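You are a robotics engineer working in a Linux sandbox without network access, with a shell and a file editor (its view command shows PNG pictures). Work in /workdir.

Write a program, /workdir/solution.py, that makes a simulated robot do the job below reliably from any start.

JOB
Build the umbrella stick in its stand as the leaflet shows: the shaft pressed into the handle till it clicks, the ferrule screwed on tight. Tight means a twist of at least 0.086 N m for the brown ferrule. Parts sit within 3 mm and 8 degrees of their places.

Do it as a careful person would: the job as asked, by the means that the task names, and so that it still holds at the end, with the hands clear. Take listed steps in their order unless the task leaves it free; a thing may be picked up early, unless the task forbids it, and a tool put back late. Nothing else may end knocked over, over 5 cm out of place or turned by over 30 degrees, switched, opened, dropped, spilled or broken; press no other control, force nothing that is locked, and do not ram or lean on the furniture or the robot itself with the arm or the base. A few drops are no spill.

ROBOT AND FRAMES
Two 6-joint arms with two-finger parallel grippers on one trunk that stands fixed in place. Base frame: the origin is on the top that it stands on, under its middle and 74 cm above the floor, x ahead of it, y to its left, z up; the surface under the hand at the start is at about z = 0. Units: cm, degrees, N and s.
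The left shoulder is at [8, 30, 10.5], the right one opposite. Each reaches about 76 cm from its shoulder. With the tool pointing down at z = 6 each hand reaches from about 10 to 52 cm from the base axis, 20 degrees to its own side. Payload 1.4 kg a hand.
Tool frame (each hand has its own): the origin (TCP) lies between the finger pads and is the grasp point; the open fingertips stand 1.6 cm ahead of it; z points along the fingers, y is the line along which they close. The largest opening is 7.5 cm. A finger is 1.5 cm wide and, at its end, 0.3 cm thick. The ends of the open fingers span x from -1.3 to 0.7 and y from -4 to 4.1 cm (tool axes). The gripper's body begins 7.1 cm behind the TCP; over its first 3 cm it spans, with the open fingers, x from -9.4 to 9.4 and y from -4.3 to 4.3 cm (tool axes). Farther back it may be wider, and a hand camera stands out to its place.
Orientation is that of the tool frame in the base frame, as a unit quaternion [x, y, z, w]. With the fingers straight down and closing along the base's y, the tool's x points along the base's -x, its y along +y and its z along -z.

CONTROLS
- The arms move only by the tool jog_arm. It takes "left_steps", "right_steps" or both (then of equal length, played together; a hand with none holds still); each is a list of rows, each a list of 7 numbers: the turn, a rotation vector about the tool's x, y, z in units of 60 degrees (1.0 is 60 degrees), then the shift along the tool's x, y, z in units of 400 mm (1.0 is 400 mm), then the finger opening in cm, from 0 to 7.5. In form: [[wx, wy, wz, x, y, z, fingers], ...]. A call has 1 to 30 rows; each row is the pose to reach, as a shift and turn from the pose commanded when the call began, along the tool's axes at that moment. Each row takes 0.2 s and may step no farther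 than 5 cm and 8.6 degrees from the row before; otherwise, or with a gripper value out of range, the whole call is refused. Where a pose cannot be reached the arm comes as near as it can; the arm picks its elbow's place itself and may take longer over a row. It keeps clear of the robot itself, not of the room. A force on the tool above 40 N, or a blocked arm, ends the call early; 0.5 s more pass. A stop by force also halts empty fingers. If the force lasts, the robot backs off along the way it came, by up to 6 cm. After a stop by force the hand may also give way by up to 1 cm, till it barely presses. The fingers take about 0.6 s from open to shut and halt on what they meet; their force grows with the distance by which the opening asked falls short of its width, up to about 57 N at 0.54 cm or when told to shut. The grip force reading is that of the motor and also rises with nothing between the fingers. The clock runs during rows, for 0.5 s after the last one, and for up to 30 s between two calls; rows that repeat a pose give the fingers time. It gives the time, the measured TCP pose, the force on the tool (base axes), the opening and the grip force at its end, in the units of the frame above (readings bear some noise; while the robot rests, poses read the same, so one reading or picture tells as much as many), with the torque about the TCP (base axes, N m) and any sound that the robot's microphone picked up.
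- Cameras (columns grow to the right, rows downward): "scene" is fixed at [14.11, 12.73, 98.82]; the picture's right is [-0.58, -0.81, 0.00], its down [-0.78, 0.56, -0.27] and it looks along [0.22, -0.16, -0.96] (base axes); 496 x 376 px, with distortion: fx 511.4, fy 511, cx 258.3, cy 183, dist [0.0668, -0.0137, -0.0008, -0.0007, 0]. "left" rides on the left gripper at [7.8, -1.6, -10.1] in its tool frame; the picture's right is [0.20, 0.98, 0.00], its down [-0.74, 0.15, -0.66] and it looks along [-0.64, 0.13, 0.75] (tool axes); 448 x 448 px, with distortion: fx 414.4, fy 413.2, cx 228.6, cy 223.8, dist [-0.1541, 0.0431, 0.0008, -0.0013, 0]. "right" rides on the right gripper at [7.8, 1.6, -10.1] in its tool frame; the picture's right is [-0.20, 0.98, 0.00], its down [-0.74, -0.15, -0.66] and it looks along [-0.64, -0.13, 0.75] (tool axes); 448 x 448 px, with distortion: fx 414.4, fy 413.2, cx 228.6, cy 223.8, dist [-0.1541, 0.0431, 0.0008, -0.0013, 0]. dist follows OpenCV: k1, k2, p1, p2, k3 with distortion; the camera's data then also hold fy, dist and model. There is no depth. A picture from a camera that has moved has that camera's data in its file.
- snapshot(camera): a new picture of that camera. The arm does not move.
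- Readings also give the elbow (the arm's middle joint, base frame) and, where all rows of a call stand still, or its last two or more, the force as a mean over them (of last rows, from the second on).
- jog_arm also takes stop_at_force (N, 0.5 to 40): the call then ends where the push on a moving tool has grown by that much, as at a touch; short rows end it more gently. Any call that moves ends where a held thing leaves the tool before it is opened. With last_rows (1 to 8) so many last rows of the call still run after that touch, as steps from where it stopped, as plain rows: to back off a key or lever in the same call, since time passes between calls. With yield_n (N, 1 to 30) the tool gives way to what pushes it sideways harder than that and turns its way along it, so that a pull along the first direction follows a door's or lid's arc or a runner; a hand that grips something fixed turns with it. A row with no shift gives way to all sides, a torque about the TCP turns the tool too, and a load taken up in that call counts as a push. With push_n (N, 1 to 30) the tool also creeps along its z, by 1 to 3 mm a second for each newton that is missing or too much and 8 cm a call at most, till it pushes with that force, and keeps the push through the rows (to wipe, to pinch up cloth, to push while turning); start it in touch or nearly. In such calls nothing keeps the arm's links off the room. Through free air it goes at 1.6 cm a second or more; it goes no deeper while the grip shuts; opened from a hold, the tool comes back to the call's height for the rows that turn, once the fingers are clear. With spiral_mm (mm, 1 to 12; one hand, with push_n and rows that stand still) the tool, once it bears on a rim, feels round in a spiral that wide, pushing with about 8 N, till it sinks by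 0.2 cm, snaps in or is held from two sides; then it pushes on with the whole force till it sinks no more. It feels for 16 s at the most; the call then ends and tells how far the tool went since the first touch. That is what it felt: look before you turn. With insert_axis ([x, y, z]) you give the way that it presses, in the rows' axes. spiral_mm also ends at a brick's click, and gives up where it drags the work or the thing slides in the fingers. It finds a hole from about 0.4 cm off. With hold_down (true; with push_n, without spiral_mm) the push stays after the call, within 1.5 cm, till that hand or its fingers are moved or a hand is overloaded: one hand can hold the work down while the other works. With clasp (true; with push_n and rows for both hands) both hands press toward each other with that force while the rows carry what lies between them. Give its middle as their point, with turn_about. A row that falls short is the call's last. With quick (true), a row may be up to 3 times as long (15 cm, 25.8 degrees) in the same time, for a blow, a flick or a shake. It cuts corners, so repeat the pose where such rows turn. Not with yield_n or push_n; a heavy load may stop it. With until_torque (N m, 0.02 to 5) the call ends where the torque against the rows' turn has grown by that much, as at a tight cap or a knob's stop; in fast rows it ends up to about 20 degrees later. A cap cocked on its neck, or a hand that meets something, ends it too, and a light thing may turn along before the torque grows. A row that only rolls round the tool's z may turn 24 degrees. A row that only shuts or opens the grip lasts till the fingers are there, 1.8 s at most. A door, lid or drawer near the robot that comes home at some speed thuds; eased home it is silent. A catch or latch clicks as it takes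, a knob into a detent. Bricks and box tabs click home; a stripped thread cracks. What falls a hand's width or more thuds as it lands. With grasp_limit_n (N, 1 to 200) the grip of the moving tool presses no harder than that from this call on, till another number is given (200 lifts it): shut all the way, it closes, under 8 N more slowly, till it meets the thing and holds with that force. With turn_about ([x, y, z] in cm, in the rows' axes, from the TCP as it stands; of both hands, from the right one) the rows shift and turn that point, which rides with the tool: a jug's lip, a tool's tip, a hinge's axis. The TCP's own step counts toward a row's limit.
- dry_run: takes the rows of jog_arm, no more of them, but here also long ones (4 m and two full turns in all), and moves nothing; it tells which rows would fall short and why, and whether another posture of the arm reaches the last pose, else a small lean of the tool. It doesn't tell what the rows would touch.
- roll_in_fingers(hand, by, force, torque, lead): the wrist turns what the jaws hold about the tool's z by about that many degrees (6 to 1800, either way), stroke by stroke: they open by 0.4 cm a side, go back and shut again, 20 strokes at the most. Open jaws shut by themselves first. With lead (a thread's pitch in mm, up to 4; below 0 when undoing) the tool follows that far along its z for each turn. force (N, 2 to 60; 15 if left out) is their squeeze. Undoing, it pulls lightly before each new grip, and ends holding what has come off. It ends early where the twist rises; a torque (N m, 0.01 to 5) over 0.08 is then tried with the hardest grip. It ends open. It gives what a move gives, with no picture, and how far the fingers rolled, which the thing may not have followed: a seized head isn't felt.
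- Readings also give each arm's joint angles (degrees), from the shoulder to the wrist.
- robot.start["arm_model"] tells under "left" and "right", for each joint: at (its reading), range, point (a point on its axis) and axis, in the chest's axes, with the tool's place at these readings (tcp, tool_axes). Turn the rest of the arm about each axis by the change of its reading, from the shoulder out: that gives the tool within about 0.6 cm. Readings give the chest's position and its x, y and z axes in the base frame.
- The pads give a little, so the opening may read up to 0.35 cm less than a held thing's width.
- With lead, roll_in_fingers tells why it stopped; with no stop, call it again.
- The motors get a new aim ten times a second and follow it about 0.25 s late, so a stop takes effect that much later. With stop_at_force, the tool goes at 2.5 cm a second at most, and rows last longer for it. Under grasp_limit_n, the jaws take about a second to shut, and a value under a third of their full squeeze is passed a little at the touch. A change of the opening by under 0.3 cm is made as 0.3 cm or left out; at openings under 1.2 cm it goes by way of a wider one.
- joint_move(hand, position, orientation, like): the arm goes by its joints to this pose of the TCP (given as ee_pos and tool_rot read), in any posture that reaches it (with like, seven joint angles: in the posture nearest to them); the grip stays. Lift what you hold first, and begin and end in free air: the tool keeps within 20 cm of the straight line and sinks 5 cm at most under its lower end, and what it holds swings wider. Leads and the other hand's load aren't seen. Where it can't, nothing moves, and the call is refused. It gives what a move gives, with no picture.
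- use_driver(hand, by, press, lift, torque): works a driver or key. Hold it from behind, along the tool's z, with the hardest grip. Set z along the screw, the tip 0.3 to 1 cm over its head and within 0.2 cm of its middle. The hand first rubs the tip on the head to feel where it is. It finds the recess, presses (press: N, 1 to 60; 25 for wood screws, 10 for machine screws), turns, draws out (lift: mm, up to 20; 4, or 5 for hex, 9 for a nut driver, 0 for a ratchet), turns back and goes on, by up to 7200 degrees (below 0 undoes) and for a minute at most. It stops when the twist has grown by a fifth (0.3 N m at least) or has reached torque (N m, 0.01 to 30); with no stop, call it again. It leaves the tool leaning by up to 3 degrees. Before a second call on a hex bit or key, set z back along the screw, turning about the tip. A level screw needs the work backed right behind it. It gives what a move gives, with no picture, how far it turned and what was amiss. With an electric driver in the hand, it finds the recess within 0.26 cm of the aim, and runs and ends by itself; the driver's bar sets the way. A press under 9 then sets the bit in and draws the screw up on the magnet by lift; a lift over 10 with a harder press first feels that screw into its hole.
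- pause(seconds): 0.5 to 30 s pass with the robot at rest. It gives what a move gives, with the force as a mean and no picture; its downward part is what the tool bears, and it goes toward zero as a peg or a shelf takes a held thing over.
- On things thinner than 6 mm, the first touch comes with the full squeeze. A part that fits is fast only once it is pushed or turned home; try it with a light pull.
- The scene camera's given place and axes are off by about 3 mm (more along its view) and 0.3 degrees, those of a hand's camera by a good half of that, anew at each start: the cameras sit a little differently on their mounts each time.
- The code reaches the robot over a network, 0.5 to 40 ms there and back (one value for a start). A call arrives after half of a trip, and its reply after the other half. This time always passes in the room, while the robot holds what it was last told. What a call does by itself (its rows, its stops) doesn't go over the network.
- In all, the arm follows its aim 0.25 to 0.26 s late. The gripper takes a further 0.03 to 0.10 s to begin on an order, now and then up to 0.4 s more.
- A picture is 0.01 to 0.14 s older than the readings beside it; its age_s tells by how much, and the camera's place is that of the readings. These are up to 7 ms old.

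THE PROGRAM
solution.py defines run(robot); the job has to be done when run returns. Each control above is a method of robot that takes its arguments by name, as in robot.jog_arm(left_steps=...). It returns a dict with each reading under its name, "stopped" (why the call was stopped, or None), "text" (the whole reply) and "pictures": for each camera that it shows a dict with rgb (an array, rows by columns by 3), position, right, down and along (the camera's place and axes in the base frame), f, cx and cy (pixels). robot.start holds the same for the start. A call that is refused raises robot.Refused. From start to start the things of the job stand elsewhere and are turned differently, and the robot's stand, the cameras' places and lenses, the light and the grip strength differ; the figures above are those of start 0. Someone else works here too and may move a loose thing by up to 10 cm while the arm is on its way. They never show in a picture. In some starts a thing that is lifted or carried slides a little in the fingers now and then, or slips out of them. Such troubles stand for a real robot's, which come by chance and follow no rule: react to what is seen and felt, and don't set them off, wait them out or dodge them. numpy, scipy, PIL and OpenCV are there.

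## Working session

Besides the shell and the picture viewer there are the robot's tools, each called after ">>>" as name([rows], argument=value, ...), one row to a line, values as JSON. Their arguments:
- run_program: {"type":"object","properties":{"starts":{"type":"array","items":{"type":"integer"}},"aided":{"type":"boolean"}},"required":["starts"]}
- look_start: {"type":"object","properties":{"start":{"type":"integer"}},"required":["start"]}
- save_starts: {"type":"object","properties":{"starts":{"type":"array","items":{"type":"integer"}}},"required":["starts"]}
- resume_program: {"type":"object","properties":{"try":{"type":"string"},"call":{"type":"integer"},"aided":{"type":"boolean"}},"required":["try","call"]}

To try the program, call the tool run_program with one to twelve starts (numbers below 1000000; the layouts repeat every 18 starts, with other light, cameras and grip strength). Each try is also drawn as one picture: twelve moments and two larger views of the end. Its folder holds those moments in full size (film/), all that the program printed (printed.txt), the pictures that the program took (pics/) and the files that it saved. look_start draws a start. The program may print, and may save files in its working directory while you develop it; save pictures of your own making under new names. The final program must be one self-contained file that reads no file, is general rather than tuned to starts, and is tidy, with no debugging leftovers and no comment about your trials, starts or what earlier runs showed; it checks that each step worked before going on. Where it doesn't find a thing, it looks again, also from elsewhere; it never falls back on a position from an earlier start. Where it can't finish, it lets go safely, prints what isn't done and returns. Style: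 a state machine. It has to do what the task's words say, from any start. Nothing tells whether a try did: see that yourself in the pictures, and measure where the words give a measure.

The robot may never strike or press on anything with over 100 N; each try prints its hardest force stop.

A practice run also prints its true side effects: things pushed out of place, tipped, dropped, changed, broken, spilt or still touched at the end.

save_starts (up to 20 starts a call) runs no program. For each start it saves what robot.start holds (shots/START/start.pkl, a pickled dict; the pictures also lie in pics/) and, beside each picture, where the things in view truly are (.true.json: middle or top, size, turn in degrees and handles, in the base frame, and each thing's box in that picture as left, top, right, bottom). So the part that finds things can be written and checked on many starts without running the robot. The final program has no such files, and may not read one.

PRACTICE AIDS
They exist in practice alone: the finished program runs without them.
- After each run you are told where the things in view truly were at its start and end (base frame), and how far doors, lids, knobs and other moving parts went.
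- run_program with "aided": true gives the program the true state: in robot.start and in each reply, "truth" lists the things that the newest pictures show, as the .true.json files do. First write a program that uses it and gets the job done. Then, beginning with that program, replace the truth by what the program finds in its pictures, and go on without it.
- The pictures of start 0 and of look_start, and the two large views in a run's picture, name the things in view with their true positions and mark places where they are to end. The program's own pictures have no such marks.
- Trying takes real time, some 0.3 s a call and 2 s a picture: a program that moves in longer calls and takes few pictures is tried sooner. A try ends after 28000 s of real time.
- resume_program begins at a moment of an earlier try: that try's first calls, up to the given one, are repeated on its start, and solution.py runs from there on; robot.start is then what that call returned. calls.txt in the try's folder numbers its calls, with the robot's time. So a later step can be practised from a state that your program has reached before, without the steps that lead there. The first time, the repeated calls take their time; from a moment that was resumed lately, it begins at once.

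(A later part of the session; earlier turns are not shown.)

```bash
cd /workdir && cat src/i_job.py
```

```text
# ---------------------------------------------------------------------------------- the job

State = enum.Enum("State", "WAKE SURVEY NEXT FIND PICK SET_ASIDE SEAT INSERT PRESS THREAD SCREW CHECK REGRIP RECOVER FINISH")
MOUNTING = {"handle": State.SEAT, "shaft": State.INSERT}
FASTENING = {"shaft": State.PRESS, "ferrule": State.SCREW}
SEEN = collections.defaultdict(lambda: 0.43, ferrule=0.35)       # score from which a part counts as seen on the stand
TIGHT = 0.086               # N m that the ferrule needs
SURPLUS = 0.09              # N m by which the measured twists of the last strokes have to pass that in all
PATIENCE = 7                # troubles that are put up with for one part


class Job:
    """The state machine. Each state is the method of its name and returns the state that follows."""

    def __init__(self, robot):
        self.rig = Rig(robot)
        self.bench = Bench(self.rig)
        self.planner = Planner(self.rig, self.bench)
        self.todo, self.name = list(PARTS), None
        self.arm, self.direct = self.rig.right, True
        self.target = None
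        self.at_stand = self.joined = self.fastened = False
        self.troubles, self.set_asides, self.doubts = collections.Counter(), collections.Counter(), []
        self.unseen = set()

    def work(self, state=State.WAKE):
        while state is not None:
            self.rig.log("==", state.name, self.name)  #DBG
            self.rig.tag = f"{state.name} {self.name}"  #DBG
            if hasattr(self.rig, "calls"): _checkpoint(self, state)  #DBG
            if STOP_AFTER and STOP_AFTER == (state.name, self.name): return  #DBG
            try:
                state = getattr(self, state.name.lower())()
            except Exception as trouble:
                self.rig.log("TROUBLE", trouble, "" if isinstance(trouble, Trouble) else __import__("traceback").format_exc())  #DBG
                print(f"{(self.name or 'survey').capitalize()}: {trouble}.")
                self.troubles[self.name] += 1
                state = State.RECOVER if self.troubles[self.name] <= PATIENCE else State.FINISH

    # -- getting to know the table

    def wake(self):
        """Lifts both hands straight up, clear of anything that may stand near them, and finds the stand and the boards."""
        self.rig.reset()
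        self.bench.things.clear()
        first = self.bench.scene()
        for arm in self.rig.arms:
            x, y, z = arm.tool[:3, 3]
            path = [arm.chain.motors(pose([x, y, h], leaning(0, np.interp(h, [13, 16, 25], [0, 14, 40]))), -3)
                    for h in np.linspace(z + 1, 25, 12)]
            if z < 20 and lean_of(arm.tool) < 10:
                self.rig.follow(arm, [q for q in path if q is not None], 1.5)
                self.rig.regain(arm)
        self.rig.obstacles["shaft"] = [prism(pose([35, 0, 0]), (20, 34), top=18.6)]
        self.bench.overview(first)
        self.bench.find_fixtures(thorough=bool(self.troubles))
        return State.SURVEY

    def survey(self):
        """Calibrates the arms and finds every part."""
        bench = self.bench
        bench.calibrate()
        tour = list(bench.views)
        if not bench.find_holder():
            raise Trouble("the shaft is not to be seen")
        for name in SEARCH_ORDER:
            bench.search(name, tour)
        bench.find_clutter()
        return State.NEXT

    def next(self):
        """Chooses the next part; first comes any that lies so that the stick would bar the way to it."""
        if not self.todo:
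            return State.FINISH
        self.name, self.direct = self.todo[0], True
        self.at_stand = self.joined = self.fastened = False
        for name in self.todo[2:] if "shaft" in self.todo else ():
            thing = self.bench.things.get(name)
            if thing and tilt_of(thing) > 20 and not self.set_asides[name] and not self.planner.will_be_free(thing):
                self.set_asides[name] += 1
                if self.planner.grasp(thing, False):
                    self.name, self.direct = name, False
                    break
        return State.PICK if self.name in self.bench.things else State.FIND

    def find(self):
        """Looks for a part that is not where it was: from above first, then with the hands' cameras."""
        bench, name = self.bench, self.name
        bench.overview()
        bench.follow_boards()
        bench.forget(name)
        if name == "shaft" and bench.find_holder() or bench.search(name):
            self.unseen.discard(name)
            bench.find_clutter()
            return State.PICK
        if name not in self.unseen:
            raise Trouble("it is not to be seen")
        return self.take_on_trust()

    # -- taking a part and putting it down

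    def glance(self, arm, thing, reach):
        """Corrects a resting part's bearing from one picture. Returns whether it still lies where it was seen."""
        view, screens = self.rig.snapshot(arm), self.bench.screens(thing.name, middle_of(thing))
        before, camera, tilt = thing.place, view.pose, 1.0 if tilt_of(thing) > 3 else 1e-3
        score = [locate([view], thing, (span, span, span), screens)[0] for span in (reach, 0.25)][-1]
        fit([view], {thing: [1e-3, 1e-3, 1e-3, tilt, tilt, 3], view: [1e-3, 1e-3, 1e-3, 0.4, 0.4, 0.4]}, screens)
        shift = carry(camera @ inverse(view.pose), middle_of(thing)) - carry(before, thing.shape.middle)
        shift -= unit(middle_of(thing) - view.eye) * (shift @ unit(middle_of(thing) - view.eye))
        self.rig.log("glance", _record("glance", [view], [thing]), round(score, 2), shift, turn_of(thing.place[:3, :3] @ before[:3, :3].T), _truth(self.rig, thing.name))  #DBG
        thing.place = moved(thing.place, carry(before, thing.shape.middle) + shift - middle_of(thing))
        return score > 0.14 and norm(shift) < 1.2

    def make_room(self, thing):
        """Turns to the nearest loose neighbour of a part that no hand can get at."""
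        near = [(norm(middle_of(other) - middle_of(thing)), name) for name, other in self.bench.things.items()
                if name in self.todo and name not in (thing.name, "shaft", *DISCS) and self.set_asides[name] < 2]
        for distance, name in sorted(near):
            if distance < 12 and self.planner.grasp(self.bench.things[name], False):
                self.set_asides[name] += 1
                self.name, self.direct = name, False
                return State.PICK
        self.bench.forget(thing.name)
        raise Trouble("no hand can get at it")

    def pick(self):
        """Takes the part: so that it can be mounted if that can be done, or else so as to set it aside."""
        rig, name = self.rig, self.name
        thing, part = self.bench.things[name], PARTS[name]
        grasp, self.at_stand = self.planner.grasp(thing, self.direct), self.bench.is_mounted(thing)
        if grasp is None and self.direct:
            grasp, self.direct = self.planner.grasp(thing, False), False
        if grasp is None:
            return self.make_room(thing)
        arm = self.arm = grasp.arm
        rig.log("grasp", arm.hand, self.direct, grasp.approach, "lean %.0f world %.0f az %.0f open %.1f" % (lean_of(grasp.hold), lean_of(thing.place @ grasp.hold), azimuth_of(thing.place @ grasp.hold), grasp.opening), thing.place[:3, 3])  #DBG
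        self.bench.park(rig.other(arm))
        rig.set_grip(arm, grasp.approach)
        rig.travel(arm, arm.chain.motors(moved(thing.place @ grasp.hold, grasp.rise), 0.5))
        for share, reach in ((0.7, 0.6), (0.35, 0.5)):
            rig.slide(arm, moved(thing.place @ grasp.hold, share * grasp.rise), 0.8)
            if not self.glance(arm, thing, reach) and not self.at_stand:
                raise Trouble("it is no longer where it was")
            if arm.grip > grasp.opening:
                rig.set_grip(arm, grasp.opening)
        goal = thing.place @ grasp.hold
        rig.slide(arm, goal, 0.5)
        rig.settle(arm, goal, TIP, (0.12, 0.12, 1.5, 2.0), tries=8)
        if self.bench.lies_flat(thing):
            self.sink(0.45, arm.tool[:3, 3])
        rig.squeeze(arm, part.squeeze)
        rig.log("gripped", arm.opening, STATES[-1][1][arm.hand][4])  #DBG
        if abs(arm.opening - part.width + 0.05) > 0.3:
            raise Trouble("the fingers did not close on it")
        held = arm.load = Thing(name, inverse(arm.tool) @ thing.place, arm)
        axis = held.place[:3, 2]
        held.place = moved(held.place, rotation=swing(axis, axis * [1, 0, 1]), about=carry(held.place, UP * part.grip))
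        held.place[1, 3] = 0
        self.bench.forget(name)
        rig.draw(arm, LIFT[name] * UP, 0.6)
        view = rig.snapshot(arm)  #DBG
        rig.log("lifted", _record("lifted", [view], [held]), arm.opening, round(locate([view], held.at(held.place), (0.4, 0.2, 0.4))[0], 2), _truth(rig, name))  #DBG
        self.check_hold()
        return MOUNTING.get(name, State.THREAD) if self.direct else State.SET_ASIDE

    def check_hold(self):
        if self.arm.opening < max(PARTS[self.name].width - 0.9, 0.35):
            self.arm.load = None
            raise Trouble("it slipped out of the fingers")

    def let_go(self, spare=1.4):
        """Opens the fingers and draws the hand away: backward from the stand, upward from the table."""
        rig, arm = self.rig, self.arm
        rig.set_grip(arm, min(OPEN, PARTS[self.name].width + spare))
        arm.load, tool = None, arm.tool
        rig.draw(arm, backward(tool) if self.at_stand else 4.5 * UP - 2 * tool[:3, 2], 0.8)

    def put_down(self):
        """Sets the held part on a free spot of the table, and returns that spot."""
        rig, arm = self.rig, self.arm
        place = self.planner.resting_place(arm)
        goal = release_pose(arm.load, place)
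        rig.log("resting place", place[:3, 3], place[:3, 2], lean_of(goal))  #DBG
        self.bench.park(rig.other(arm))
        self.bench.mind_clutter(place[:3, 3])
        rig.travel(arm, arm.chain.motors(moved(goal, 6 * UP), 0.5))
        self.at_stand = False
        self.check_hold()
        rig.slide(arm, moved(goal, 0.8 * UP), 0.6)
        rig.slide(arm, moved(goal, -0.2 * UP), 0.3, learn=False)
        self.let_go()
        self.bench.note(self.name, Thing(self.name, place))
        return middle_of(self.bench.things[self.name])

    def set_aside(self):
        """Puts the part where it is easier to take, and looks at how it has come to rest."""
        bench, name = self.bench, self.name
        self.set_asides[name] += 1
        if self.set_asides[name] > PATIENCE:
            return State.FINISH
        point = self.put_down()
        bench.views, bench.tried = [], []
        score, thing = bench.verify(name, point, True)
        if score < LIKENESS[name]:
            raise Trouble("it did not stay where it was put")
        bench.note(name, thing)
        return State.NEXT

    # -- bringing a part to the stand

    def mounted(self, *more):
        """The things that are in the stand, and some more, each where it belongs."""
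        stand = self.bench.things["stand"].place
        return [Thing(name, stand @ pose(UP * part.seat)) for name, part in PARTS.items() if name not in self.todo or name in more]

    def built(self):
        """What the next part goes into or onto, as one thing with the stand's frame."""
        stand, names = self.bench.things["stand"], [thing.name for thing in self.mounted()]
        names = [name for name in names[1:] if name != "spring"] or names
        lofts = [loft + UP * PARTS[name].seat for name in names for loft in SHAPES[name].lofts]
        return Thing("stand", stand.place, shape=Shape(*(lofts or stand.shape.lofts)))

    def foot(self):
        return (self.arm.tool @ self.arm.load.place)[:3, 3]

    def height(self):
        """How high the held part's foot is in the stand."""
        return carry(inverse(self.target.place), self.foot())[2]

    def mate(self, level, offset=(0, 0, 0)):
        """The tool pose that has the held part in line with the target, its foot at a level."""
        held, target = self.arm.load, self.target.place
        now = (self.arm.tool @ held.place)[:3, :3]
        rotation = swing(now[:, 2], target[:3, 2]) @ now
        if self.name == "handle":
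            rotation = spin(2, wrap(heading(target[:3, 0]) - heading(rotation[:, 0]), 90)) @ rotation
        return pose(carry(target, UP * level) + offset, rotation) @ inverse(held.place)

    def bring(self):
        """Carries the part over the stand, and sets the other hand's camera to watch it meet its target."""
        rig, arm, helper, level = self.rig, self.arm, self.rig.other(self.arm), MOUTHS[self.name]
        self.target, hold = self.built(), inverse(arm.load.place)
        self.bench.mind_clutter(self.target.place[:3, 3])
        stances = (self.planner.stance(arm, self.name, hold, caution) for caution in (1.0, 0.4))
        stance = next((stance for stance in stances if stance is not None), None)
        if stance is None:
            self.direct = False
            raise Trouble("it sits in the fingers so that it cannot be brought to the stand")
        rig.travel(arm, arm.chain.motors(moved(stance, UP * (level + HOVER[self.name])) @ hold, 0.5))
        self.check_hold()
        self.at_stand = True
        working = arm.chain.motors(moved(stance, UP * level) @ hold, 0.5)
        bearing, point = azimuth_of(stance @ hold) - 90 * arm.chain.side, stance[:3, 3] + UP * (level + 0.5)
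        helper.grip = OPEN
        rig.travel(helper, self.bench.vantage(helper, point, bearing, 50 if level > 10 else 38, 20, working)[1])
        for gap in np.arange(HOVER[self.name] - 1.6, 0, -2.3):
            self.measure(0.8)
            rig.slide(arm, self.mate(level + gap), 0.5)

    def measure(self, reach=0.3):
        """Finds the held part and its target in both hands' pictures."""
        rig, held, target = self.rig, self.arm.load, self.target
        self.check_hold()
        views = [rig.snapshot(self.arm), rig.snapshot(rig.other(self.arm))]
        before = held.place, target.place  #DBG
        target.shape.middle = UP * self.height()
        # DBG-BEGIN
        options = track(views, held, target, reach)
        return \
        rig.log("measure", _record("measure", views, [held, target]), options, "held", held.place[:3, 3] - before[0][:3, 3], turn_of(held.place[:3, :3] @ before[0][:3, :3].T)[1].round(1), "target", carry(target.place, UP * self.height()) - carry(before[1], UP * self.height()), (target.place[:2, 2] * 57.3).round(1),  #DBG
                "rel", carry(inverse(target.place), self.foot()), "tilt %.1f" % angle_between((self.arm.tool @ held.place)[:3, 2], target.place[:3, 2]), _truth(rig, held.name))  #DBG
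        # DBG-END
        track(views, held, target, reach)

    def course(self, point):
        """How a point of the hand moves for each cm that it rises by the shoulder alone."""
        way = self.arm.chain.twists(self.arm.links, point)[:3, 1]
        return way / way[2]

    def line_up(self, level, gap, play, offset):
        """Brings the foot to a gap over a level, so that sinking by the shoulder alone takes it into its target.

        A part that will not go there rests on something, and is lifted for a better look.
        """
        arm = self.arm
        within = np.array([play, 0.6 * gap, 1.3, 1.5 if self.name == "handle" else 10])
        for attempt in range(5):
            self.measure(0.6 if attempt == 0 else 0.3)
            course, foot = self.course(self.foot()), arm.load.place[:3, 3]
            goal = self.mate(level, offset + gap * course)
            if self.rig.settle(arm, goal, foot, within * (1.3 + 0.15 * attempt), course, 0) <= 1:
                return
            if self.rig.settle(arm, goal, foot, within, course, 8) > 7:
                self.rig.slide(arm, moved(arm.tool, 1.8 * UP), 0.4, learn=False)

    def sink(self, depth, point):
        """Lowers a point of the hand by the shoulder alone, which moves it straighter than all joints together do."""
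        arm = self.arm
        q = arm.q  #DBG
        aims, slope = np.tile(arm.q + arm.rest, (6, 1)), arm.chain.twists(arm.links, point)[2, 1]
        aims[:, 1] = arm.q[1] + arm.lag[1, 1] - depth / slope * np.array([0.3, 0.55, 0.8, 1, 1, 1])
        self.rig.send(arm, aims)
        self.rig.log("sank", round(depth, 2), "dq", arm.q - q, arm.force)  #DBG

    def enter(self, level, play):
        """Gets the part's foot past an edge at a level; when it catches, lifts it and aims anew, a little beside."""
        for attempt in range(6):
            offset = 0.5 * play * min(attempt, 4) * spin(2, 137 * attempt)[:, 0]
            self.line_up(level, 0.45 if self.name in ("shaft", "spring") else 0.33, play, offset)
            upright = self.target.place
            self.sink(self.height() - level + 0.85, self.foot())
            self.measure(0.8)
            height, beside = self.height(), norm(carry(inverse(self.target.place), self.foot())[:2])
            self.target.place = upright
            self.rig.log("enter", attempt, "depth %.2f beside %.2f" % (level - height, beside))  #DBG
            if height < level - 0.35 and (beside < 0.33 or self.joined):
                self.joined = True
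                return True
            self.rig.slide(self.arm, self.mate(level + 0.55), 0.3, learn=False)
        return False

    def lower(self, level):
        """Leads the part down along its target step by step; where it binds, tries again a little beside."""
        rig, binds = self.rig, 0
        while self.height() > level + 0.35 and binds < 4:
            start, upright = self.height(), self.target.place
            goal = max(level, start - (1.2 if binds else 1.8))
            rig.slide(self.arm, self.mate(goal), 0.4, learn=False)
            rig.log("lowered", "%.2f for %.2f" % (self.height(), goal), carry(inverse(upright), self.foot())[:2])  #DBG
            if self.height() > goal + min(0.6, 0.6 * (start - goal)):
                binds += 1
                self.measure(0.8)
                self.joined = self.height() < MOUTHS[self.name] - 0.6
                self.target.place = upright
                if not self.joined:
                    raise Trouble("it catches at the very start")
                relieved = self.mate(self.height() + 0.3, 0.12 * spin(2, 137 * binds)[:, 0])
                rig.slide(self.arm, relieved, 0.3, learn=False)
                rig.settle(self.arm, relieved, self.arm.load.place[:3, 3], (0.1, 0.2, 1.3, 3.0), tries=5)

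    # -- mounting

    def seat(self):
        """Sets the handle into the stand's socket."""
        self.bring()
        if not self.enter(SOCKET_RIM, 0.08):
            raise Trouble("it does not go into the socket")
        self.lower(PARTS["handle"].seat - 0.1)
        self.let_go()
        return State.CHECK

    def insert(self):
        """Stands the shaft in the handle's hole."""
        self.bring()
        if not self.enter(HANDLE_TOP, 0.05):
            raise Trouble("it does not go into the handle")
        self.lower(PARTS["shaft"].seat + 0.1)
        self.rig.set_grip(self.arm, 3.0)
        self.arm.load = None
        return State.PRESS

    def press(self):
        """Takes the shaft higher up with the hand nearly upright, and presses it straight down till it clicks."""
        rig, arm, base = self.rig, self.arm, self.target.place[:3, 3]
        azimuth = heading(base - arm.chain.base)
        tools = [pose(base + UP * z - leaning(azimuth, lean) @ (0, 0, 0.3), leaning(azimuth, lean))
                 for z, lean in ((12.3, 55), (14.8, 40), (14.8, 28), (14.0, 15))]
        for tool in tools[:-1]:
            rig.slide(arm, tool, 1.0)
        rig.heard = ""
        for strongest in (24, 30, 36):
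            rig.slide(arm, tools[-1], 1.0)
            rig.settle(arm, tools[-1], within=(0.12, 0.3, 1.0, 3.0), tries=5)
            rig.squeeze(arm, 200)
            if arm.opening < 0.4:
                raise Trouble("it does not stand in the handle")
            q, top = arm.q, arm.tool[2, 3]
            per_newton = -deg(arm.chain.twists(arm.links, base + 5 * UP)[2]) / 100 / STIFFNESS
            for force in np.linspace(6, strongest, 6):
                aim = q + arm.rest + per_newton * force
                rig.send(arm, [(arm.aim + aim) / 2, aim, aim])
                rig.log("press", force, (top - arm.tool[2, 3]).round(2), arm.force)  #DBG
                if rig.clicked() or arm.tool[2, 3] < top - 1.0:
                    break
            rig.send(arm, np.linspace(arm.aim, arm.q + arm.rest, 5)[1:])
            rig.set_grip(arm, 3.0)
            if rig.clicked():
                break
        else:
            self.doubts.append("the shaft gave no click")
        self.fastened = True
        for tool in tools[-2:0:-1]:
            rig.slide(arm, tool, 1.0)
        self.let_go(2.2)
        return State.CHECK

    def thread(self):
        """Puts a part over the shaft's tip and leads it down as far as the hand can follow."""
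        part = PARTS[self.name]
        self.bring()
        if not self.enter(SHAFT_TIP, 0.05 if part.seat > SHAFT_STEP else 0.07):
            raise Trouble("it does not go over the tip")
        if self.name == "ferrule":
            self.rig.set_grip(self.arm, 3.8)
            self.arm.load = None
            return State.SCREW
        if part.seat < SHAFT_STEP:
            self.lower(SHAFT_STEP + 0.6)
        if part.seat > SHAFT_STEP or self.enter(SHAFT_STEP, 0.04):
            room = 7.1 / max(np.cos(rad(lean_of(self.arm.tool))), 0.1)
            self.lower(max(part.seat + 0.8, SHAFT_TIP - room - part.grip, 10.0))
        self.let_go()
        return State.CHECK

    def swing_round(self, azimuth, speed, sink=0.0):
        """Swings the hand about the stick's axis, to an azimuth that counts from the line to its shoulder."""
        arm, centre = self.arm, carry(self.target.place, UP * (PARTS["ferrule"].seat + 0.1 - sink))
        radial = heading(centre - arm.chain.base)
        now = wrap(azimuth_of(arm.tool) - radial)
        path = [arm.chain.motors(pose(centre) @ hold_on("ferrule", radial + a, 40), 0)
                for a in np.linspace(now, azimuth, int(abs(azimuth - now) / 5) + 2)[1:]]
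        if any(q is None for q in path):
            raise Trouble("the hand cannot swing round the stick")
        self.rig.follow(arm, path, speed, learn=False)
        return arm.torque[2] + np.cross(arm.tool[:3, 3] - centre, arm.force)[2] / 100

    def stroke(self, squeeze, stops=(10, -10, -30, -45)):
        """Turns the ferrule on by a quarter, unless it slips in the fingers. Returns the mean torque at some stops."""
        self.swing_round(45, 4.0)
        self.rig.squeeze(self.arm, squeeze)
        if self.arm.opening < 1.0:
            self.joined = False
            raise Trouble("it is not on the tip")
        torques = [self.swing_round(azimuth, 3.0, 0.35) for azimuth in stops]
        self.rig.snapshot(self.arm) if len(stops) > 1 else None  #DBG
        self.rig.log("stroke", squeeze, np.array(torques), np.mean(torques).round(3), STATES[-1][1][self.arm.hand][4], _truth(self.rig, "ferrule"), _truth(self.rig, "shaft"))  #DBG
        self.rig.set_grip(self.arm, 3.8)
        return np.mean(torques)

    def screw(self):
        """Screws the ferrule on. The fingers are the torque limiter, and the twist is what they bear beyond free running."""
        rig, arm = self.rig, self.arm
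        self.bench.park(rig.other(arm))
        rig.slide(arm, pose(carry(self.target.place, UP * (PARTS["ferrule"].seat + 0.4))) @ hold_on("ferrule", azimuth_of(arm.tool), 40))
        for _ in range(9):
            self.stroke(8, [-45])
        free = np.mean([self.stroke(8) for _ in range(4)])
        squeeze, twists, surplus = 36, [0.0], 0.0
        while surplus < SURPLUS and len(twists) < 24:
            twists.append(self.stroke(squeeze) - free)
            surplus = max(0.0, surplus + twists[-1] - TIGHT)
            if min(twists[-2:]) > 0.05 and np.mean(twists[-2:]) < TIGHT + SURPLUS / 3:
                squeeze = min(squeeze + 5, 66)
        print(f"Ferrule: twist {max(twists[-2:]):.2f} N m.")
        rig.log("twists", np.array(twists))  #DBG
        if surplus < SURPLUS:
            self.doubts.append("the ferrule did not come tight")
        self.fastened = True
        self.swing_round(-8, 4.0)
        rig.squeeze(arm, 12)
        self.swing_round(4, 0.8, 0.4)
        rig.snapshot(arm), rig.log("turned back", _truth(rig, "ferrule"), _truth(rig, "shaft"))  #DBG
        self.let_go()
        return State.CHECK

    # -- checking and recovering

    def seen_on_stand(self, views, level):
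        """How clearly the best of some pictures shows the part on the stand's axis, its foot at a level."""
        scores = [0.0]
        for view in views:
            stick = self.built()
            thing = Thing(self.name, stick.place @ pose(UP * level))
            stick.shape.middle = UP * level + thing.shape.middle
            locate([view], stick, (0.8, 0.8, 0.3), [thing], edge_chart)
            edges, colour = (locate([view], thing.at(stick.place @ pose(UP * level)), (0.25,) * 3, [stick], charting)[0]
                             for charting in (edge_chart, colour_chart))
            scores.append(edges * colour ** 0.25)
        self.rig.log("on stand", round(level, 2), np.array(scores[1:]), _record("check", views, [thing, stick]), _truth(self.rig, self.name), _truth(self.rig, "handle"))  #DBG
        return max(scores)

    def check(self):
        """Looks whether the part has reached its seat; one that hangs higher up is taken off and put on again."""
        bench, name, seat = self.bench, self.name, PARTS[self.name].seat
        stand, threaded, self.joined = bench.things["stand"].place, self.joined and name not in MOUNTING, False
        views, bench.views, bench.tried = [self.rig.snapshot(arm) for arm in self.rig.arms], [], []
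        self.rig.obstacles["stick"] = [p for thing in self.mounted(name) for p in footprint(thing)]
        seated = self.seen_on_stand(views, seat)
        for _ in range(3):
            if seated < SEEN[name] and bench.look(carry(stand, UP * seat + SHAPES[name].middle), 24, 35):
                seated = max(seated, self.seen_on_stand(bench.views[-1:], seat))
        if seated >= SEEN[name]:
            return State.REGRIP if name in FASTENING and not self.fastened else self.tick_off()
        if self.fastened:
            return self.take_on_trust()
        low, high = {"handle": (1.4, SOCKET_RIM), "shaft": (4.4, HANDLE_TOP)}.get(name, (max(seat + 0.6, SHAFT_STEP), SHAFT_TIP))
        score, level = max((self.seen_on_stand(views + bench.views, level), level) for level in np.arange(low, high + 0.3, 0.5))
        if score > (max(seated + 0.08, 0.3) if threaded else SEEN[name]):
            bench.note(name, Thing(name, stand @ pose(UP * level)))
            self.troubles[name] += 1
            return State.PICK if self.troubles[name] <= PATIENCE else State.FINISH
        if threaded and name not in FASTENING:
            return self.take_on_trust()
        self.unseen.add(name)
        raise Trouble("it is not to be seen on the stand")

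    def take_on_trust(self):
        self.doubts.append(f"the {self.name} was let go on the stick but not seen there")
        return self.tick_off()

    def tick_off(self):
        self.todo.remove(self.name)
        return State.NEXT

    def regrip(self):
        """Brings the open fingers back round a part that stands in its place but is not yet fast."""
        rig, arm = self.rig, self.arm
        foot = carry(self.target.place, UP * (PARTS[self.name].seat + 0.4))
        tool = pose(foot) @ hold_on(self.name, heading(foot - arm.chain.base), 55 if self.name == "shaft" else 40)
        self.bench.park(rig.other(arm))
        rig.set_grip(arm, 3.8)
        rig.travel(arm, arm.chain.motors(moved(tool, backward(tool)), 0.5))
        rig.slide(arm, tool)
        self.joined = True
        return FASTENING[self.name]

    def recover(self):
        """Gets the hand free after a trouble, and chooses how to go on."""
        arm = self.arm
        if self.name is None:
            for arm in self.rig.arms:
                self.bench.park(arm)
            return State.WAKE
        if arm.load is not None:
            self.check_hold()
        self.bench.park(self.rig.other(arm))
        if arm.load is None or self.joined:
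            self.let_go()
            return State.CHECK if self.at_stand and self.name not in self.unseen else State.FIND
        self.rig.draw(arm, 2 * UP, 0.5)
        again = self.direct and (self.troubles[self.name] % 2 or self.name in ("shaft", *DISCS))
        return MOUNTING.get(self.name, State.THREAD) if again else State.SET_ASIDE

    def finish(self):
        """Lets go of whatever is held, takes the hands away, and says what is not done."""
        steps = [self.let_go if self.joined else self.put_down] * (self.arm.load is not None)
        steps += [functools.partial(self.rig.set_grip, self.arm, OPEN)] * (self.arm.grip < 1)
        for step in steps + [functools.partial(self.bench.park, arm) for arm in self.rig.arms]:
            try:
                step()
            except Exception as trouble:
                print(f"Clearing the hands: {trouble}.")
        undone = [f"the {name} is not on the stick" for name in self.todo] + self.doubts
        print(f"Not done: {'; '.join(undone)}." if undone else "The umbrella stick is built.")


def run(robot):
    # DBG-BEGIN
    try:
        if RESUME:
            job, state = _resume(robot, RESUME)
            return job.work(state)
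        return Job(robot).work()
    finally:
        _dump(robot)
    # DBG-END
    Job(robot).work()
```

```bash
cd /workdir && cat src/f_find.py
```

```text
# -------------------------------------------------------------------------------- finding things

# A shade is (log red/green, log green/blue, log brightness); a colour is a list of ranges of shades.
TABLE = np.array([0.29, 0.33, 4.62])
GREY = [((-0.08, -0.06, 4.3), (0.15, 0.19, 6.0))]
BLACK = [((-0.1, -0.1, 2.0), (0.18, 0.19, 4.5)), ((0.1, 0.05, 2.0), (0.35, 0.34, 3.7))]
COLOURS = {"stand": [((-0.08, -0.06, 4.5), (0.12, 0.14, 6.0))], "board": [((0.1, 0.36, 4.5), (0.25, 0.62, 6.0))],
           "handle": [((-0.8, -0.8, 3.0), (-0.15, -0.18, 5.4))], "shaft": [((-0.1, -0.1, 2.0), (0.4, 0.6, 6.0))],
           "cup": [((0.12, 0.75, 3.3), (0.42, 2.5, 5.4))], "spring": GREY, "runner": BLACK, "sleeve": GREY, "notch": BLACK,
           "washer": [((-0.8, 0.15, 3.2), (-0.12, 0.7, 5.2))], "rosette": [((0.7, -0.1, 3.3), (1.6, 0.4, 5.3))],
           "table": [((0.22, 0.2, 3.6), (0.42, 0.44, 4.85))], "cap": GREY, "ferrule": [((0.45, 0.38, 3.0), (0.75, 0.85, 4.7))],
           "fingers": [((-0.1, -0.1, 2.0), (0.35, 0.34, 4.7))]}
CONTRASTS = {"stand": (-3.5, -3.5, 0.5), "board": (-7.0, 7.0, 2.3)}      # from the table's shade to a plate's
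SURE = 0.6
VIEW_DOUBT = np.repeat([0.06, 0.1], 3)
WORK_AREA = np.array([[-2.0, -38.0], [60.0, 44.0]])


@functools.lru_cache(6)
def shades(view):
    logs = np.log(cv2.GaussianBlur(view.rgb.astype(np.float32), (0, 0), 1.0 if view.arm else 0.4) + 8)
    return np.dstack([logs[..., 0] - logs[..., 1], logs[..., 1] - logs[..., 2], logs.mean(2)])


def table_tint(views):
    """A camera's colour cast, from the wood of the table."""
    grid = np.mgrid[8:48, -22:25, 0:1].reshape(3, -1).T
    wood = np.vstack([sample(shades(view), view.project(grid[in_sight(view, grid)])) for view in views])
    wood = wood[wood[:, 0] > np.percentile(wood[:, 0], 40)]
    return np.clip(np.median(wood, 0) - TABLE, [-0.12, -0.12, -0.3], [0.12, 0.12, 0.3])


@functools.lru_cache(8)
def layers(view, name):
    """A picture's shades, and as a fourth layer how well each pixel has a thing's colour, from 0 to 1."""
    image = shades(view) - view.tint.astype(np.float32)
    beyond = [np.sum((np.maximum(np.maximum(low - image, image - high), 0) / np.float32([0.06, 0.07, 0.25])) ** 2, 2)
              for low, high in np.float32(COLOURS[name])]
    return np.dstack([image, 1 / (1 + np.min(beyond, 0)) ** 2])


def looks(view, thing):
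    """The layers by which a thing is known; a spring in the fingers goes by its ribs."""
    if thing.name == "spring" and thing.holder:
        return ribbing(view, thing)[..., None] * np.float32([0.25, 0, 0, 1])
    return layers(view, thing.name)


def all_round(edges, normals):
    """The mean of some edges' strengths (..., n), lessened where one side of the outline has none."""
    sides = np.maximum(normals @ circle(1, 0, 6)[:, :2].T - 0.3, 0)
    return np.sqrt(edges.mean(-1) * np.exp(np.log((edges @ sides + 0.4) / (sides.sum(0) + 1)).mean(-1)))


def colour_chart(view, thing, reach, screens):
    """How well a thing's outline and colour fit a picture at shifts of up to `reach` pixels, and the chart's step."""
    place, step = thing.seen_at(view), np.clip(reach / 14, 0.6, 2.2)
    eye = carry(inverse(place), view.eye)
    size = thing.shape.radius * view.focal[0] / norm(eye - thing.shape.middle)
    points, pixels, normals, rim = contour(view, thing, screens, np.clip(size / 7, 1.0, 8.0))
    skin = carry(place, thing.shape.skin(eye, 30))
    skin = view.project(skin[in_sight(view, skin, screens)])
    if rim.sum() < 8 or len(skin) < 4:
        return None
    gap = 2.2 if view.arm else 1.3
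    beside = carry(inverse(place) @ view.pose, 300 * view.rays(pixels + gap * normals))
    outer = np.flatnonzero(rim & ~blocked(eye, beside, thing.shape.quads))
    outer = outer[::len(outer) // 120 + 1]
    if len(outer) < 8:
        return None
    image, line = looks(view, thing), np.arange(-int(reach / step) - 1, int(reach / step) + 2) * step
    shifts = np.stack(np.meshgrid(line, line), -1)[:, :, None]
    inner, out = (sample(image, shifts + (pixels + way * gap * normals)[outer]) for way in (-1, 1))
    contrast = np.sum(((inner - out)[..., :3] / np.float32((0.1, 0.12, 0.3))) ** 2, -1)
    edges = contrast / (contrast + 1) * (0.25 + 0.75 * inner[..., 3])
    if thing.name != "shaft":
        edges *= 1 - 0.4 * out[..., 3]
    filling = np.sqrt(sample(image, shifts + skin)[..., 3].mean(-1))
    return all_round(edges, normals[outer]) * filling * (1 - np.exp(-len(outer) / 8)), step


@functools.lru_cache(4)
def edge_layers(view):
    """How clearly an edge runs through each pixel, for each of twelve directions across it."""
    dx, dy, grain = gradients(view)
    xx, xy, yy = (np.einsum("ijk,ijk->ij", a, b) for a, b in ((dx, dx), (dx, dy), (dy, dy)))
    ways = np.float32(circle(1, 0, 24)[:12, :2])
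    across, found = [np.sqrt(abs(c * c * xx + 2 * c * s * xy + s * s * yy)) for c, s in ways], []
    for k, way in enumerate(np.round(1.2 * ways).astype(int)):
        clean = np.maximum(across[k] - 0.8 * across[k - 6] - np.float32(grain), 0)
        clean *= across[k] >= np.maximum(np.roll(across[k], way, (1, 0)), np.roll(across[k], -way, (1, 0)))
        found.append(cv2.GaussianBlur(cv2.dilate(clean / (clean + np.float32(4 * grain)), None), (0, 0), 0.7))
    return np.array(found)


def edge_chart(view, thing, reach, screens):
    """How well a thing's edges lie on a picture's at shifts of up to `reach` pixels, and the chart's step."""
    _, pixels, normals, _ = contour(view, thing, screens, 4.0)
    if len(pixels) < 10:
        return None
    edges, size = edge_layers(view), (2 * int(reach) + 3,) * 2
    ways = np.round(deg(np.arctan2(normals[:, 1], normals[:, 0])) / 15).astype(int) % 12
    patches = [cv2.getRectSubPix(edges[way], size, tuple(pixel)) for way, pixel in zip(ways, pixels)]
    return all_round(np.dstack(patches), normals), 1.0


def joint_chart(view, thing, reach, screens):
    """How well both a thing's colour and its edges fit a picture."""
    colour, edges = (charting(view, thing, reach, screens) for charting in (colour_chart, edge_chart))
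    if colour is None or edges is None:
        return None
    line = (np.arange(len(edges[0])) - len(edges[0]) // 2) / colour[1] + len(colour[0]) // 2
    return np.sqrt(edges[0] * sample(np.float32(colour[0]), np.stack(np.meshgrid(line, line), -1))), 1.0


def locate(views, thing, reach, screens=(), charting=colour_chart):
    """Shifts a thing, by up to `reach` along each axis, to where the pictures show it best.

    Returns its score there, from 0 to 1, and the views that had it in sight.
    """
    pitch, most = (0.04, 22) if charting is edge_chart else (0.06, 14 if min(reach) else 24)
    counts = [0 if r == 0 else int(np.clip(r / pitch, 3, most)) for r in reach]
    grid = np.stack(np.meshgrid(*[np.linspace(-1, 1, 2 * n + 1) for n in counts]), -1).reshape(-1, 3)
    scores, used = np.zeros(len(grid)), []
    for view in views:
        middle = carry(thing.seen_at(view), thing.shape.middle)
        if (middle - view.eye) @ view.pose[:3, 2] < 5:
            continue
        shifts = view.project(middle + grid * reach @ thing.frame(view)[:3, :3].T) - view.project(middle)
        chart, step = charting(view, thing, abs(shifts).max(), screens) or (None, None)
        if chart is not None:
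            scores += sample(chart.astype(np.float32), shifts / step + len(chart) // 2)
            used.append(view)
    if not used:
        return 0.0, used
    best = np.argmax(scores * (1 - 0.06 * np.sum((grid * np.sign(reach)) ** 2, 1)))
    thing.place = moved(thing.place, grid[best] * reach)
    return scores[best] / len(used), used


def align(view, hand):
    """Shifts a watching camera so that it shows the fingers of the other hand where they are."""
    tool, opening = view.tools[hand], view.openings.pop(hand)
    fingers = Thing("fingers", tool, shape=Shape(*finger_lofts(opening, 0.0, FINGER[2:])))
    if locate([view], fingers, (1.2, 1.2, 1.2), charting=joint_chart)[0] > 0.25:
        locate([view], fingers, (0.16, 0.16, 0.16), charting=edge_chart)
        view.correct(np.r_[(tool - fingers.place)[:3, 3], 0, 0, 0])
    view.openings[hand] = opening


def find_foot(views, rod, screens):
    """Slides a rod along its axis to where its two sides end in the pictures. Returns whether that was far."""
    levels, evidence = np.arange(70, -90, -1) * 0.05, 0
    for view in views:
        axis = carry(rod.seen_at(view), np.outer(levels, UP))
        side = rod.shape.radius * unit(np.cross(axis[0] - axis[1], view.eye - axis))
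        pixels = view.project([axis + side, axis - side])
        edges = sample(edge_layers(view)[round(heading(pixels[0, 0] - pixels[1, 0]) / 15) % 12], pixels)
        evidence += in_sight(view, axis, screens) * (edges.min(0) - 0.25)
    gains = np.cumsum(evidence) - evidence[levels >= 0].sum()
    if gains.max() > 3:
        rod.place = rod.place @ pose(UP * levels[gains.argmax()])
    return gains.max() > 3


def track(views, held, target, reach):
    """Finds a held part, which may have slid or turned in the fingers, and its target in two hands' pictures."""
    align(views[1], held.holder.hand)
    locate(views, target, (reach, reach, 0.3), [held], edge_chart)
    charting, options = colour_chart if held.name == "spring" else edge_chart, []
    slides, step = [(1.1, 0, 0.06), (1.0, 0, 0.3), (0.92, 0, 1.0)], np.clip(30 / held.shape.height, 2.5, 7.5)
    for weight, tilt, span in slides + [(0.88, count * step, 1.0) for count in (-1, 1, -2, 2, -3, 3)]:
        if tilt and (held.name == "spring" or max(option[0] for option in options) > SURE + 0.05):
            break
        option = held.at(moved(held.place, rotation=spin(1, tilt), about=np.zeros(3)))
        score = locate(views, option, (span, min(span, 0.12), span), [target], charting)[0]
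        if span > 0.3:
            score = locate(views, option, (0.3, 0.12, 0.3), [target], charting)[0]
        options.append((weight * score, tilt, option.place))
    _, tilt, held.place = max(options, key=lambda option: option[0])
    turning = 3.0 if tilt else 0.3 if held.name == "spring" else 1.0
    doubts = {held: [0.12, 0.05, 0.12, 0.5, turning, 1.0], target: [0.15, 0.15, 0.1, 0.4, 0.4, 1.0], views[1]: 2 * VIEW_DOUBT}
    for _ in range(3):
        fit(views, doubts, spreads=(2.0, 1.4, 1.0, 0.8))
        if held.name != "shaft" or not find_foot(views, held, [target]):
            break
    return np.array([o[0] for o in options])  #DBG


def is_tall(name):
    return SHAPES[name].height > 1.5 * SHAPES[name].radius


def tilt_of(thing):
    return angle_between(thing.place[:3, 2], UP)


def middle_of(thing):
    return carry(thing.place, thing.shape.middle)


def postures(name):
    """Turns in which a part may be met, each with how likely it is."""
    tall, turns = is_tall(name), [(spin(2, yaw), 1.0) for yaw in (range(0, 90, 22) if name == "handle" else [0])]
    return turns + [(spin(2, yaw) @ spin(1, 90 if tall else 48), 0.9) for yaw in range(0, 360, 20 if tall else 30)]


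def resting(name, view, pixel, rotation, support):
    """A thing with its middle at a pixel and its lowest point on whatever supports it there."""
    shape, level = SHAPES[name], 0.6
    rise = -((shape.points - shape.middle) @ rotation[2]).min()
    for _ in range(2):
        level = support(name, view.on_level([pixel], level + rise)[0])
    return Thing(name, pose(view.on_level([pixel], level + rise)[0] - rotation @ shape.middle, rotation))


def blobs(view, name, allowed, count):
    """Pixels in the middle of patches that have a thing's colour and size, the clearest first."""
    shape, ((x0, y0), (x1, y1)) = SHAPES[name], WORK_AREA
    grid = np.mgrid[x0:x1:0.2, y0:y1:0.2, 0:1].transpose(1, 2, 3, 0)[:, :, 0] + UP * (0.5 + shape.height / 2)
    pixels = view.project(grid)
    chart, size = sample(layers(view, name), pixels)[..., 3] * view.inside(pixels), 3 * shape.radius
    core = cv2.GaussianBlur(chart, (0, 0), size)
    around = [np.roll(core, step, (0, 1)) for step in np.round(circle(3.2 * size, 0, 8)[:, :2]).astype(int)]
    strength = core - (np.sort(around, 0)[-2] if size < 8 else 0)
    peaks = np.argwhere((strength == cv2.dilate(strength, np.ones((int(size) * 4 + 1,) * 2))) & (strength > 0.01))
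    peaks = peaks[allowed(grid[tuple(peaks.T)]) & view.inside(pixels[tuple(peaks.T)])] if len(peaks) else peaks
    return [pixels[i, j] for i, j in sorted(peaks, key=lambda peak: -strength[tuple(peak)])[:count]]


def spill(view, thing):
    """The share of a brightly coloured thing's surroundings that has its colour as well."""
    if thing.name not in ("handle", "cup", "washer", "rosette"):
        return 0.0
    pixels, ways = view.project(carry(thing.place, thing.shape.points)), circle(1, 0, 24)[:, :2]
    centre, gap = pixels.mean(0), 0.5 * view.focal[0] / norm(middle_of(thing) - view.eye) + 1
    return sample(layers(view, thing.name), centre + ways * (((pixels - centre) @ ways.T).max(0) + gap)[:, None])[:, 3].mean()


def hunt(view, name, allowed, support, count):
    """The places in a picture that look most like a thing, best first, with their scores."""
    found, reach = [], 0.5 + 0.25 * SHAPES[name].radius
    for pixel in blobs(view, name, allowed, count):
        options = [(resting(name, view, pixel, rotation, support), weight) for rotation, weight in postures(name)]
        options = [(weight * locate([view], thing, (reach, reach, 0))[0], thing) for thing, weight in options]
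        score, thing = max(options, key=lambda option: option[0])
        found.append((score * (1 - spill(view, thing)) ** 2, thing))
    return sorted(found, key=lambda option: -option[0])


def find_plate(views, name, allowed):
    """How clearly a plain rectangular plate stands out from the table on all four sides, and the plate where it does so best."""
    pitch, middle, gap = 0.25, np.array([30.0, 0.0, 0.7]), 3
    line = np.arange(-170, 171) * pitch
    cells = np.stack(np.meshgrid(line, line, 0.0), -1)[:, :, 0]
    size, coarse, charts = cells.shape[:2], cells[::4, ::4].reshape(-1, 3) + middle, []

    def spread_out(flags):
        return cv2.resize(np.float32(flags).reshape(cells[::4, ::4].shape[:2]), size)

    for view in views:
        shade, seen = sample(shades(view), view.project(cells + middle)), spread_out(in_sight(view, coarse))
        gaudy = np.any(abs(shade - (0.2, 0.35, 0))[..., :2] > (0.4, 0.55), -1)
        charts.append(np.float32(np.dstack([shade @ CONTRASTS[name], seen, gaudy * seen])))
    free, options = spread_out(allowed(coarse)), []
    halves = np.round(SHAPES[name].points[:, :2].max(0) / pitch).astype(int)
    for yaw in range(0, 180, 3):
        matrix = cv2.getRotationMatrix2D((size[0] // 2,) * 2, yaw, 1.0)
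        score, *images = (cv2.warpAffine(chart, matrix, size) for chart in (free, *charts))
        inside = cv2.blur(sum(images), (2 * halves).tolist())
        score *= (1 - inside[..., 2] / (inside[..., 1] + 0.01)) ** 6
        for axis, way in itertools.product((0, 1), (1, -1)):
            sums = 0
            for image in images:
                inner, outer = (np.roll(image, -way * (halves[axis] + step), 1 - axis) for step in (-gap, gap))
                seen = inner[..., 1] * outer[..., 1]
                sums += np.dstack([np.clip(inner[..., 0] - outer[..., 0] - 0.3, 0, 1) * seen, seen])
            sums = cv2.blur(sums / np.maximum(sums[..., 1:], 1), np.where([axis, 1 - axis], 2 * halves - 1, 1).tolist())
            score *= (sums[..., 0] + 0.015) / (sums[..., 1] + 0.06)
        cell = np.unravel_index(score.argmax(), score.shape)
        options.append((score[cell] ** 0.25, Thing(name, pose((spin(2, yaw) @ cells[cell] + middle) * [1, 1, 0], spin(2, yaw)))))
    return max(options, key=lambda option: option[0])


def roughness(view, thing):
    """How much fine pattern a picture shows on the wall of a tube."""
    place, shape = thing.seen_at(view), thing.shape
    eye = carry(inverse(place), view.eye)
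    wall = np.vstack([circle(shape.radius, z) for z in np.linspace(0.2, 0.7, 8) * shape.height])
    wall = wall[unit(wall[:, :2]) @ unit(eye[:2]) > 0.6]
    grey = np.log(view.rgb.astype(np.float32).mean(2) + 30)
    detail = cv2.GaussianBlur(grey, (0, 0), 0.7) - cv2.GaussianBlur(grey, (0, 0), 1.6)
    return np.median(abs(sample(detail, view.project(carry(place, wall)))))


def examine(views, name, point, support, screens=()):
    """The pose in which a part that rests near a point best explains some pictures, and its score."""
    shape, options, results = SHAPES[name], [], []
    for rotation, weight in postures(name):
        if weight < 1 and max(option[0] for option in options) > SURE + 0.1:
            break
        rise = -((shape.points - shape.middle) @ rotation[2]).min()
        thing = Thing(name, pose([*point[:2], support(name, point) + rise + 0.1] - rotation @ shape.middle, rotation))
        options.append((weight * locate(views, thing, (1.4, 1.4, 0.35), screens)[0], weight, thing))
    cameras = {view: VIEW_DOUBT for view in views}
    for _, weight, thing in sorted(options, key=lambda option: -option[0])[:4]:
        tilt = 1e-3 if weight == 1 and is_tall(name) or name == "notch" else 12
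        found = fit(views, {thing: [0.3, 0.3, 0.15, tilt, tilt, 12], **cameras}, screens, keep=False)
        if tilt > 1 and tilt_of(thing) < (20 if is_tall(name) else 6):
            thing.place = moved(thing.place, rotation=swing(thing.place[:3, 2], UP), about=middle_of(thing))
        scores = [locate([view], thing.at(thing.place), (0.15, 0.15, 0.15), screens) for view in views]
        score = np.mean([score for score, used in scores if used] or 0)
        results.append((np.sqrt(weight) * score * (0.3 + np.mean([share for share, _ in found.values()])), score, thing))
    _, score, thing = max(results, key=lambda result: result[0])
    if name in ("spring", "sleeve"):
        ribbed = np.clip(np.mean([roughness(view, thing) for view in views]) / 0.012 - 0.9, 0, 1)
        score *= 0.4 + 0.6 * (ribbed if name == "spring" else 1 - ribbed)
    return score * (1 - np.mean([spill(view, thing) for view in views])) ** 3, thing
```

```bash
cd /workdir && cat dev/fits.py; OMP_NUM_THREADS=1 python dev/fits.py 029_start335 10 11 12 13 | head
```

```text
"""fits.py RUN i j k ... [-n] : overlays of recorded fits"""
exec(open('/workdir/dev/env.py').read())
def fit_views(V,X,i):
    label,vs,ts,*sh=X['fits'][i];out=[];sh=sh[0] if sh else [None]*9
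    for k,p,tools in vs:
        v=V[k];v.pose=p.copy();v.tools={h:t.copy() for h,t in tools.items()};v.tint=v.rec['tint'];out.append(v)
    return label,out,[Thing(n,p.copy(),ARMS.get(h),l and Shape(*l)) for (n,p,h),l in zip(ts,sh)]
if __name__=='__main__':
    a=sys.argv[1:];dots='-n' not in a;full='-f' in a
    half=float(a[a.index('-h')+1]) if '-h' in a else None
    if half: i=a.index('-h');a=a[:i]+a[i+2:]
    a=[x for x in a if x[0]!='-'];s,V,X=load_run(a[0]);ims=[];L=[]
    for i in map(int,a[1:]):
        label,vs,ts=fit_views(V,X,i)
        for v in vs:
            c=v.eye+20*v.pose[:3,2] if full else (ts[0].seen_at(v)[:3,3] if half else None)
            ims.append(overlay(v,ts,420,c,224 if full else half,dots=dots));L.append(f'{i} {label} {v.hand} v{v.index}')
    mont(ims,4,labels=L)
```

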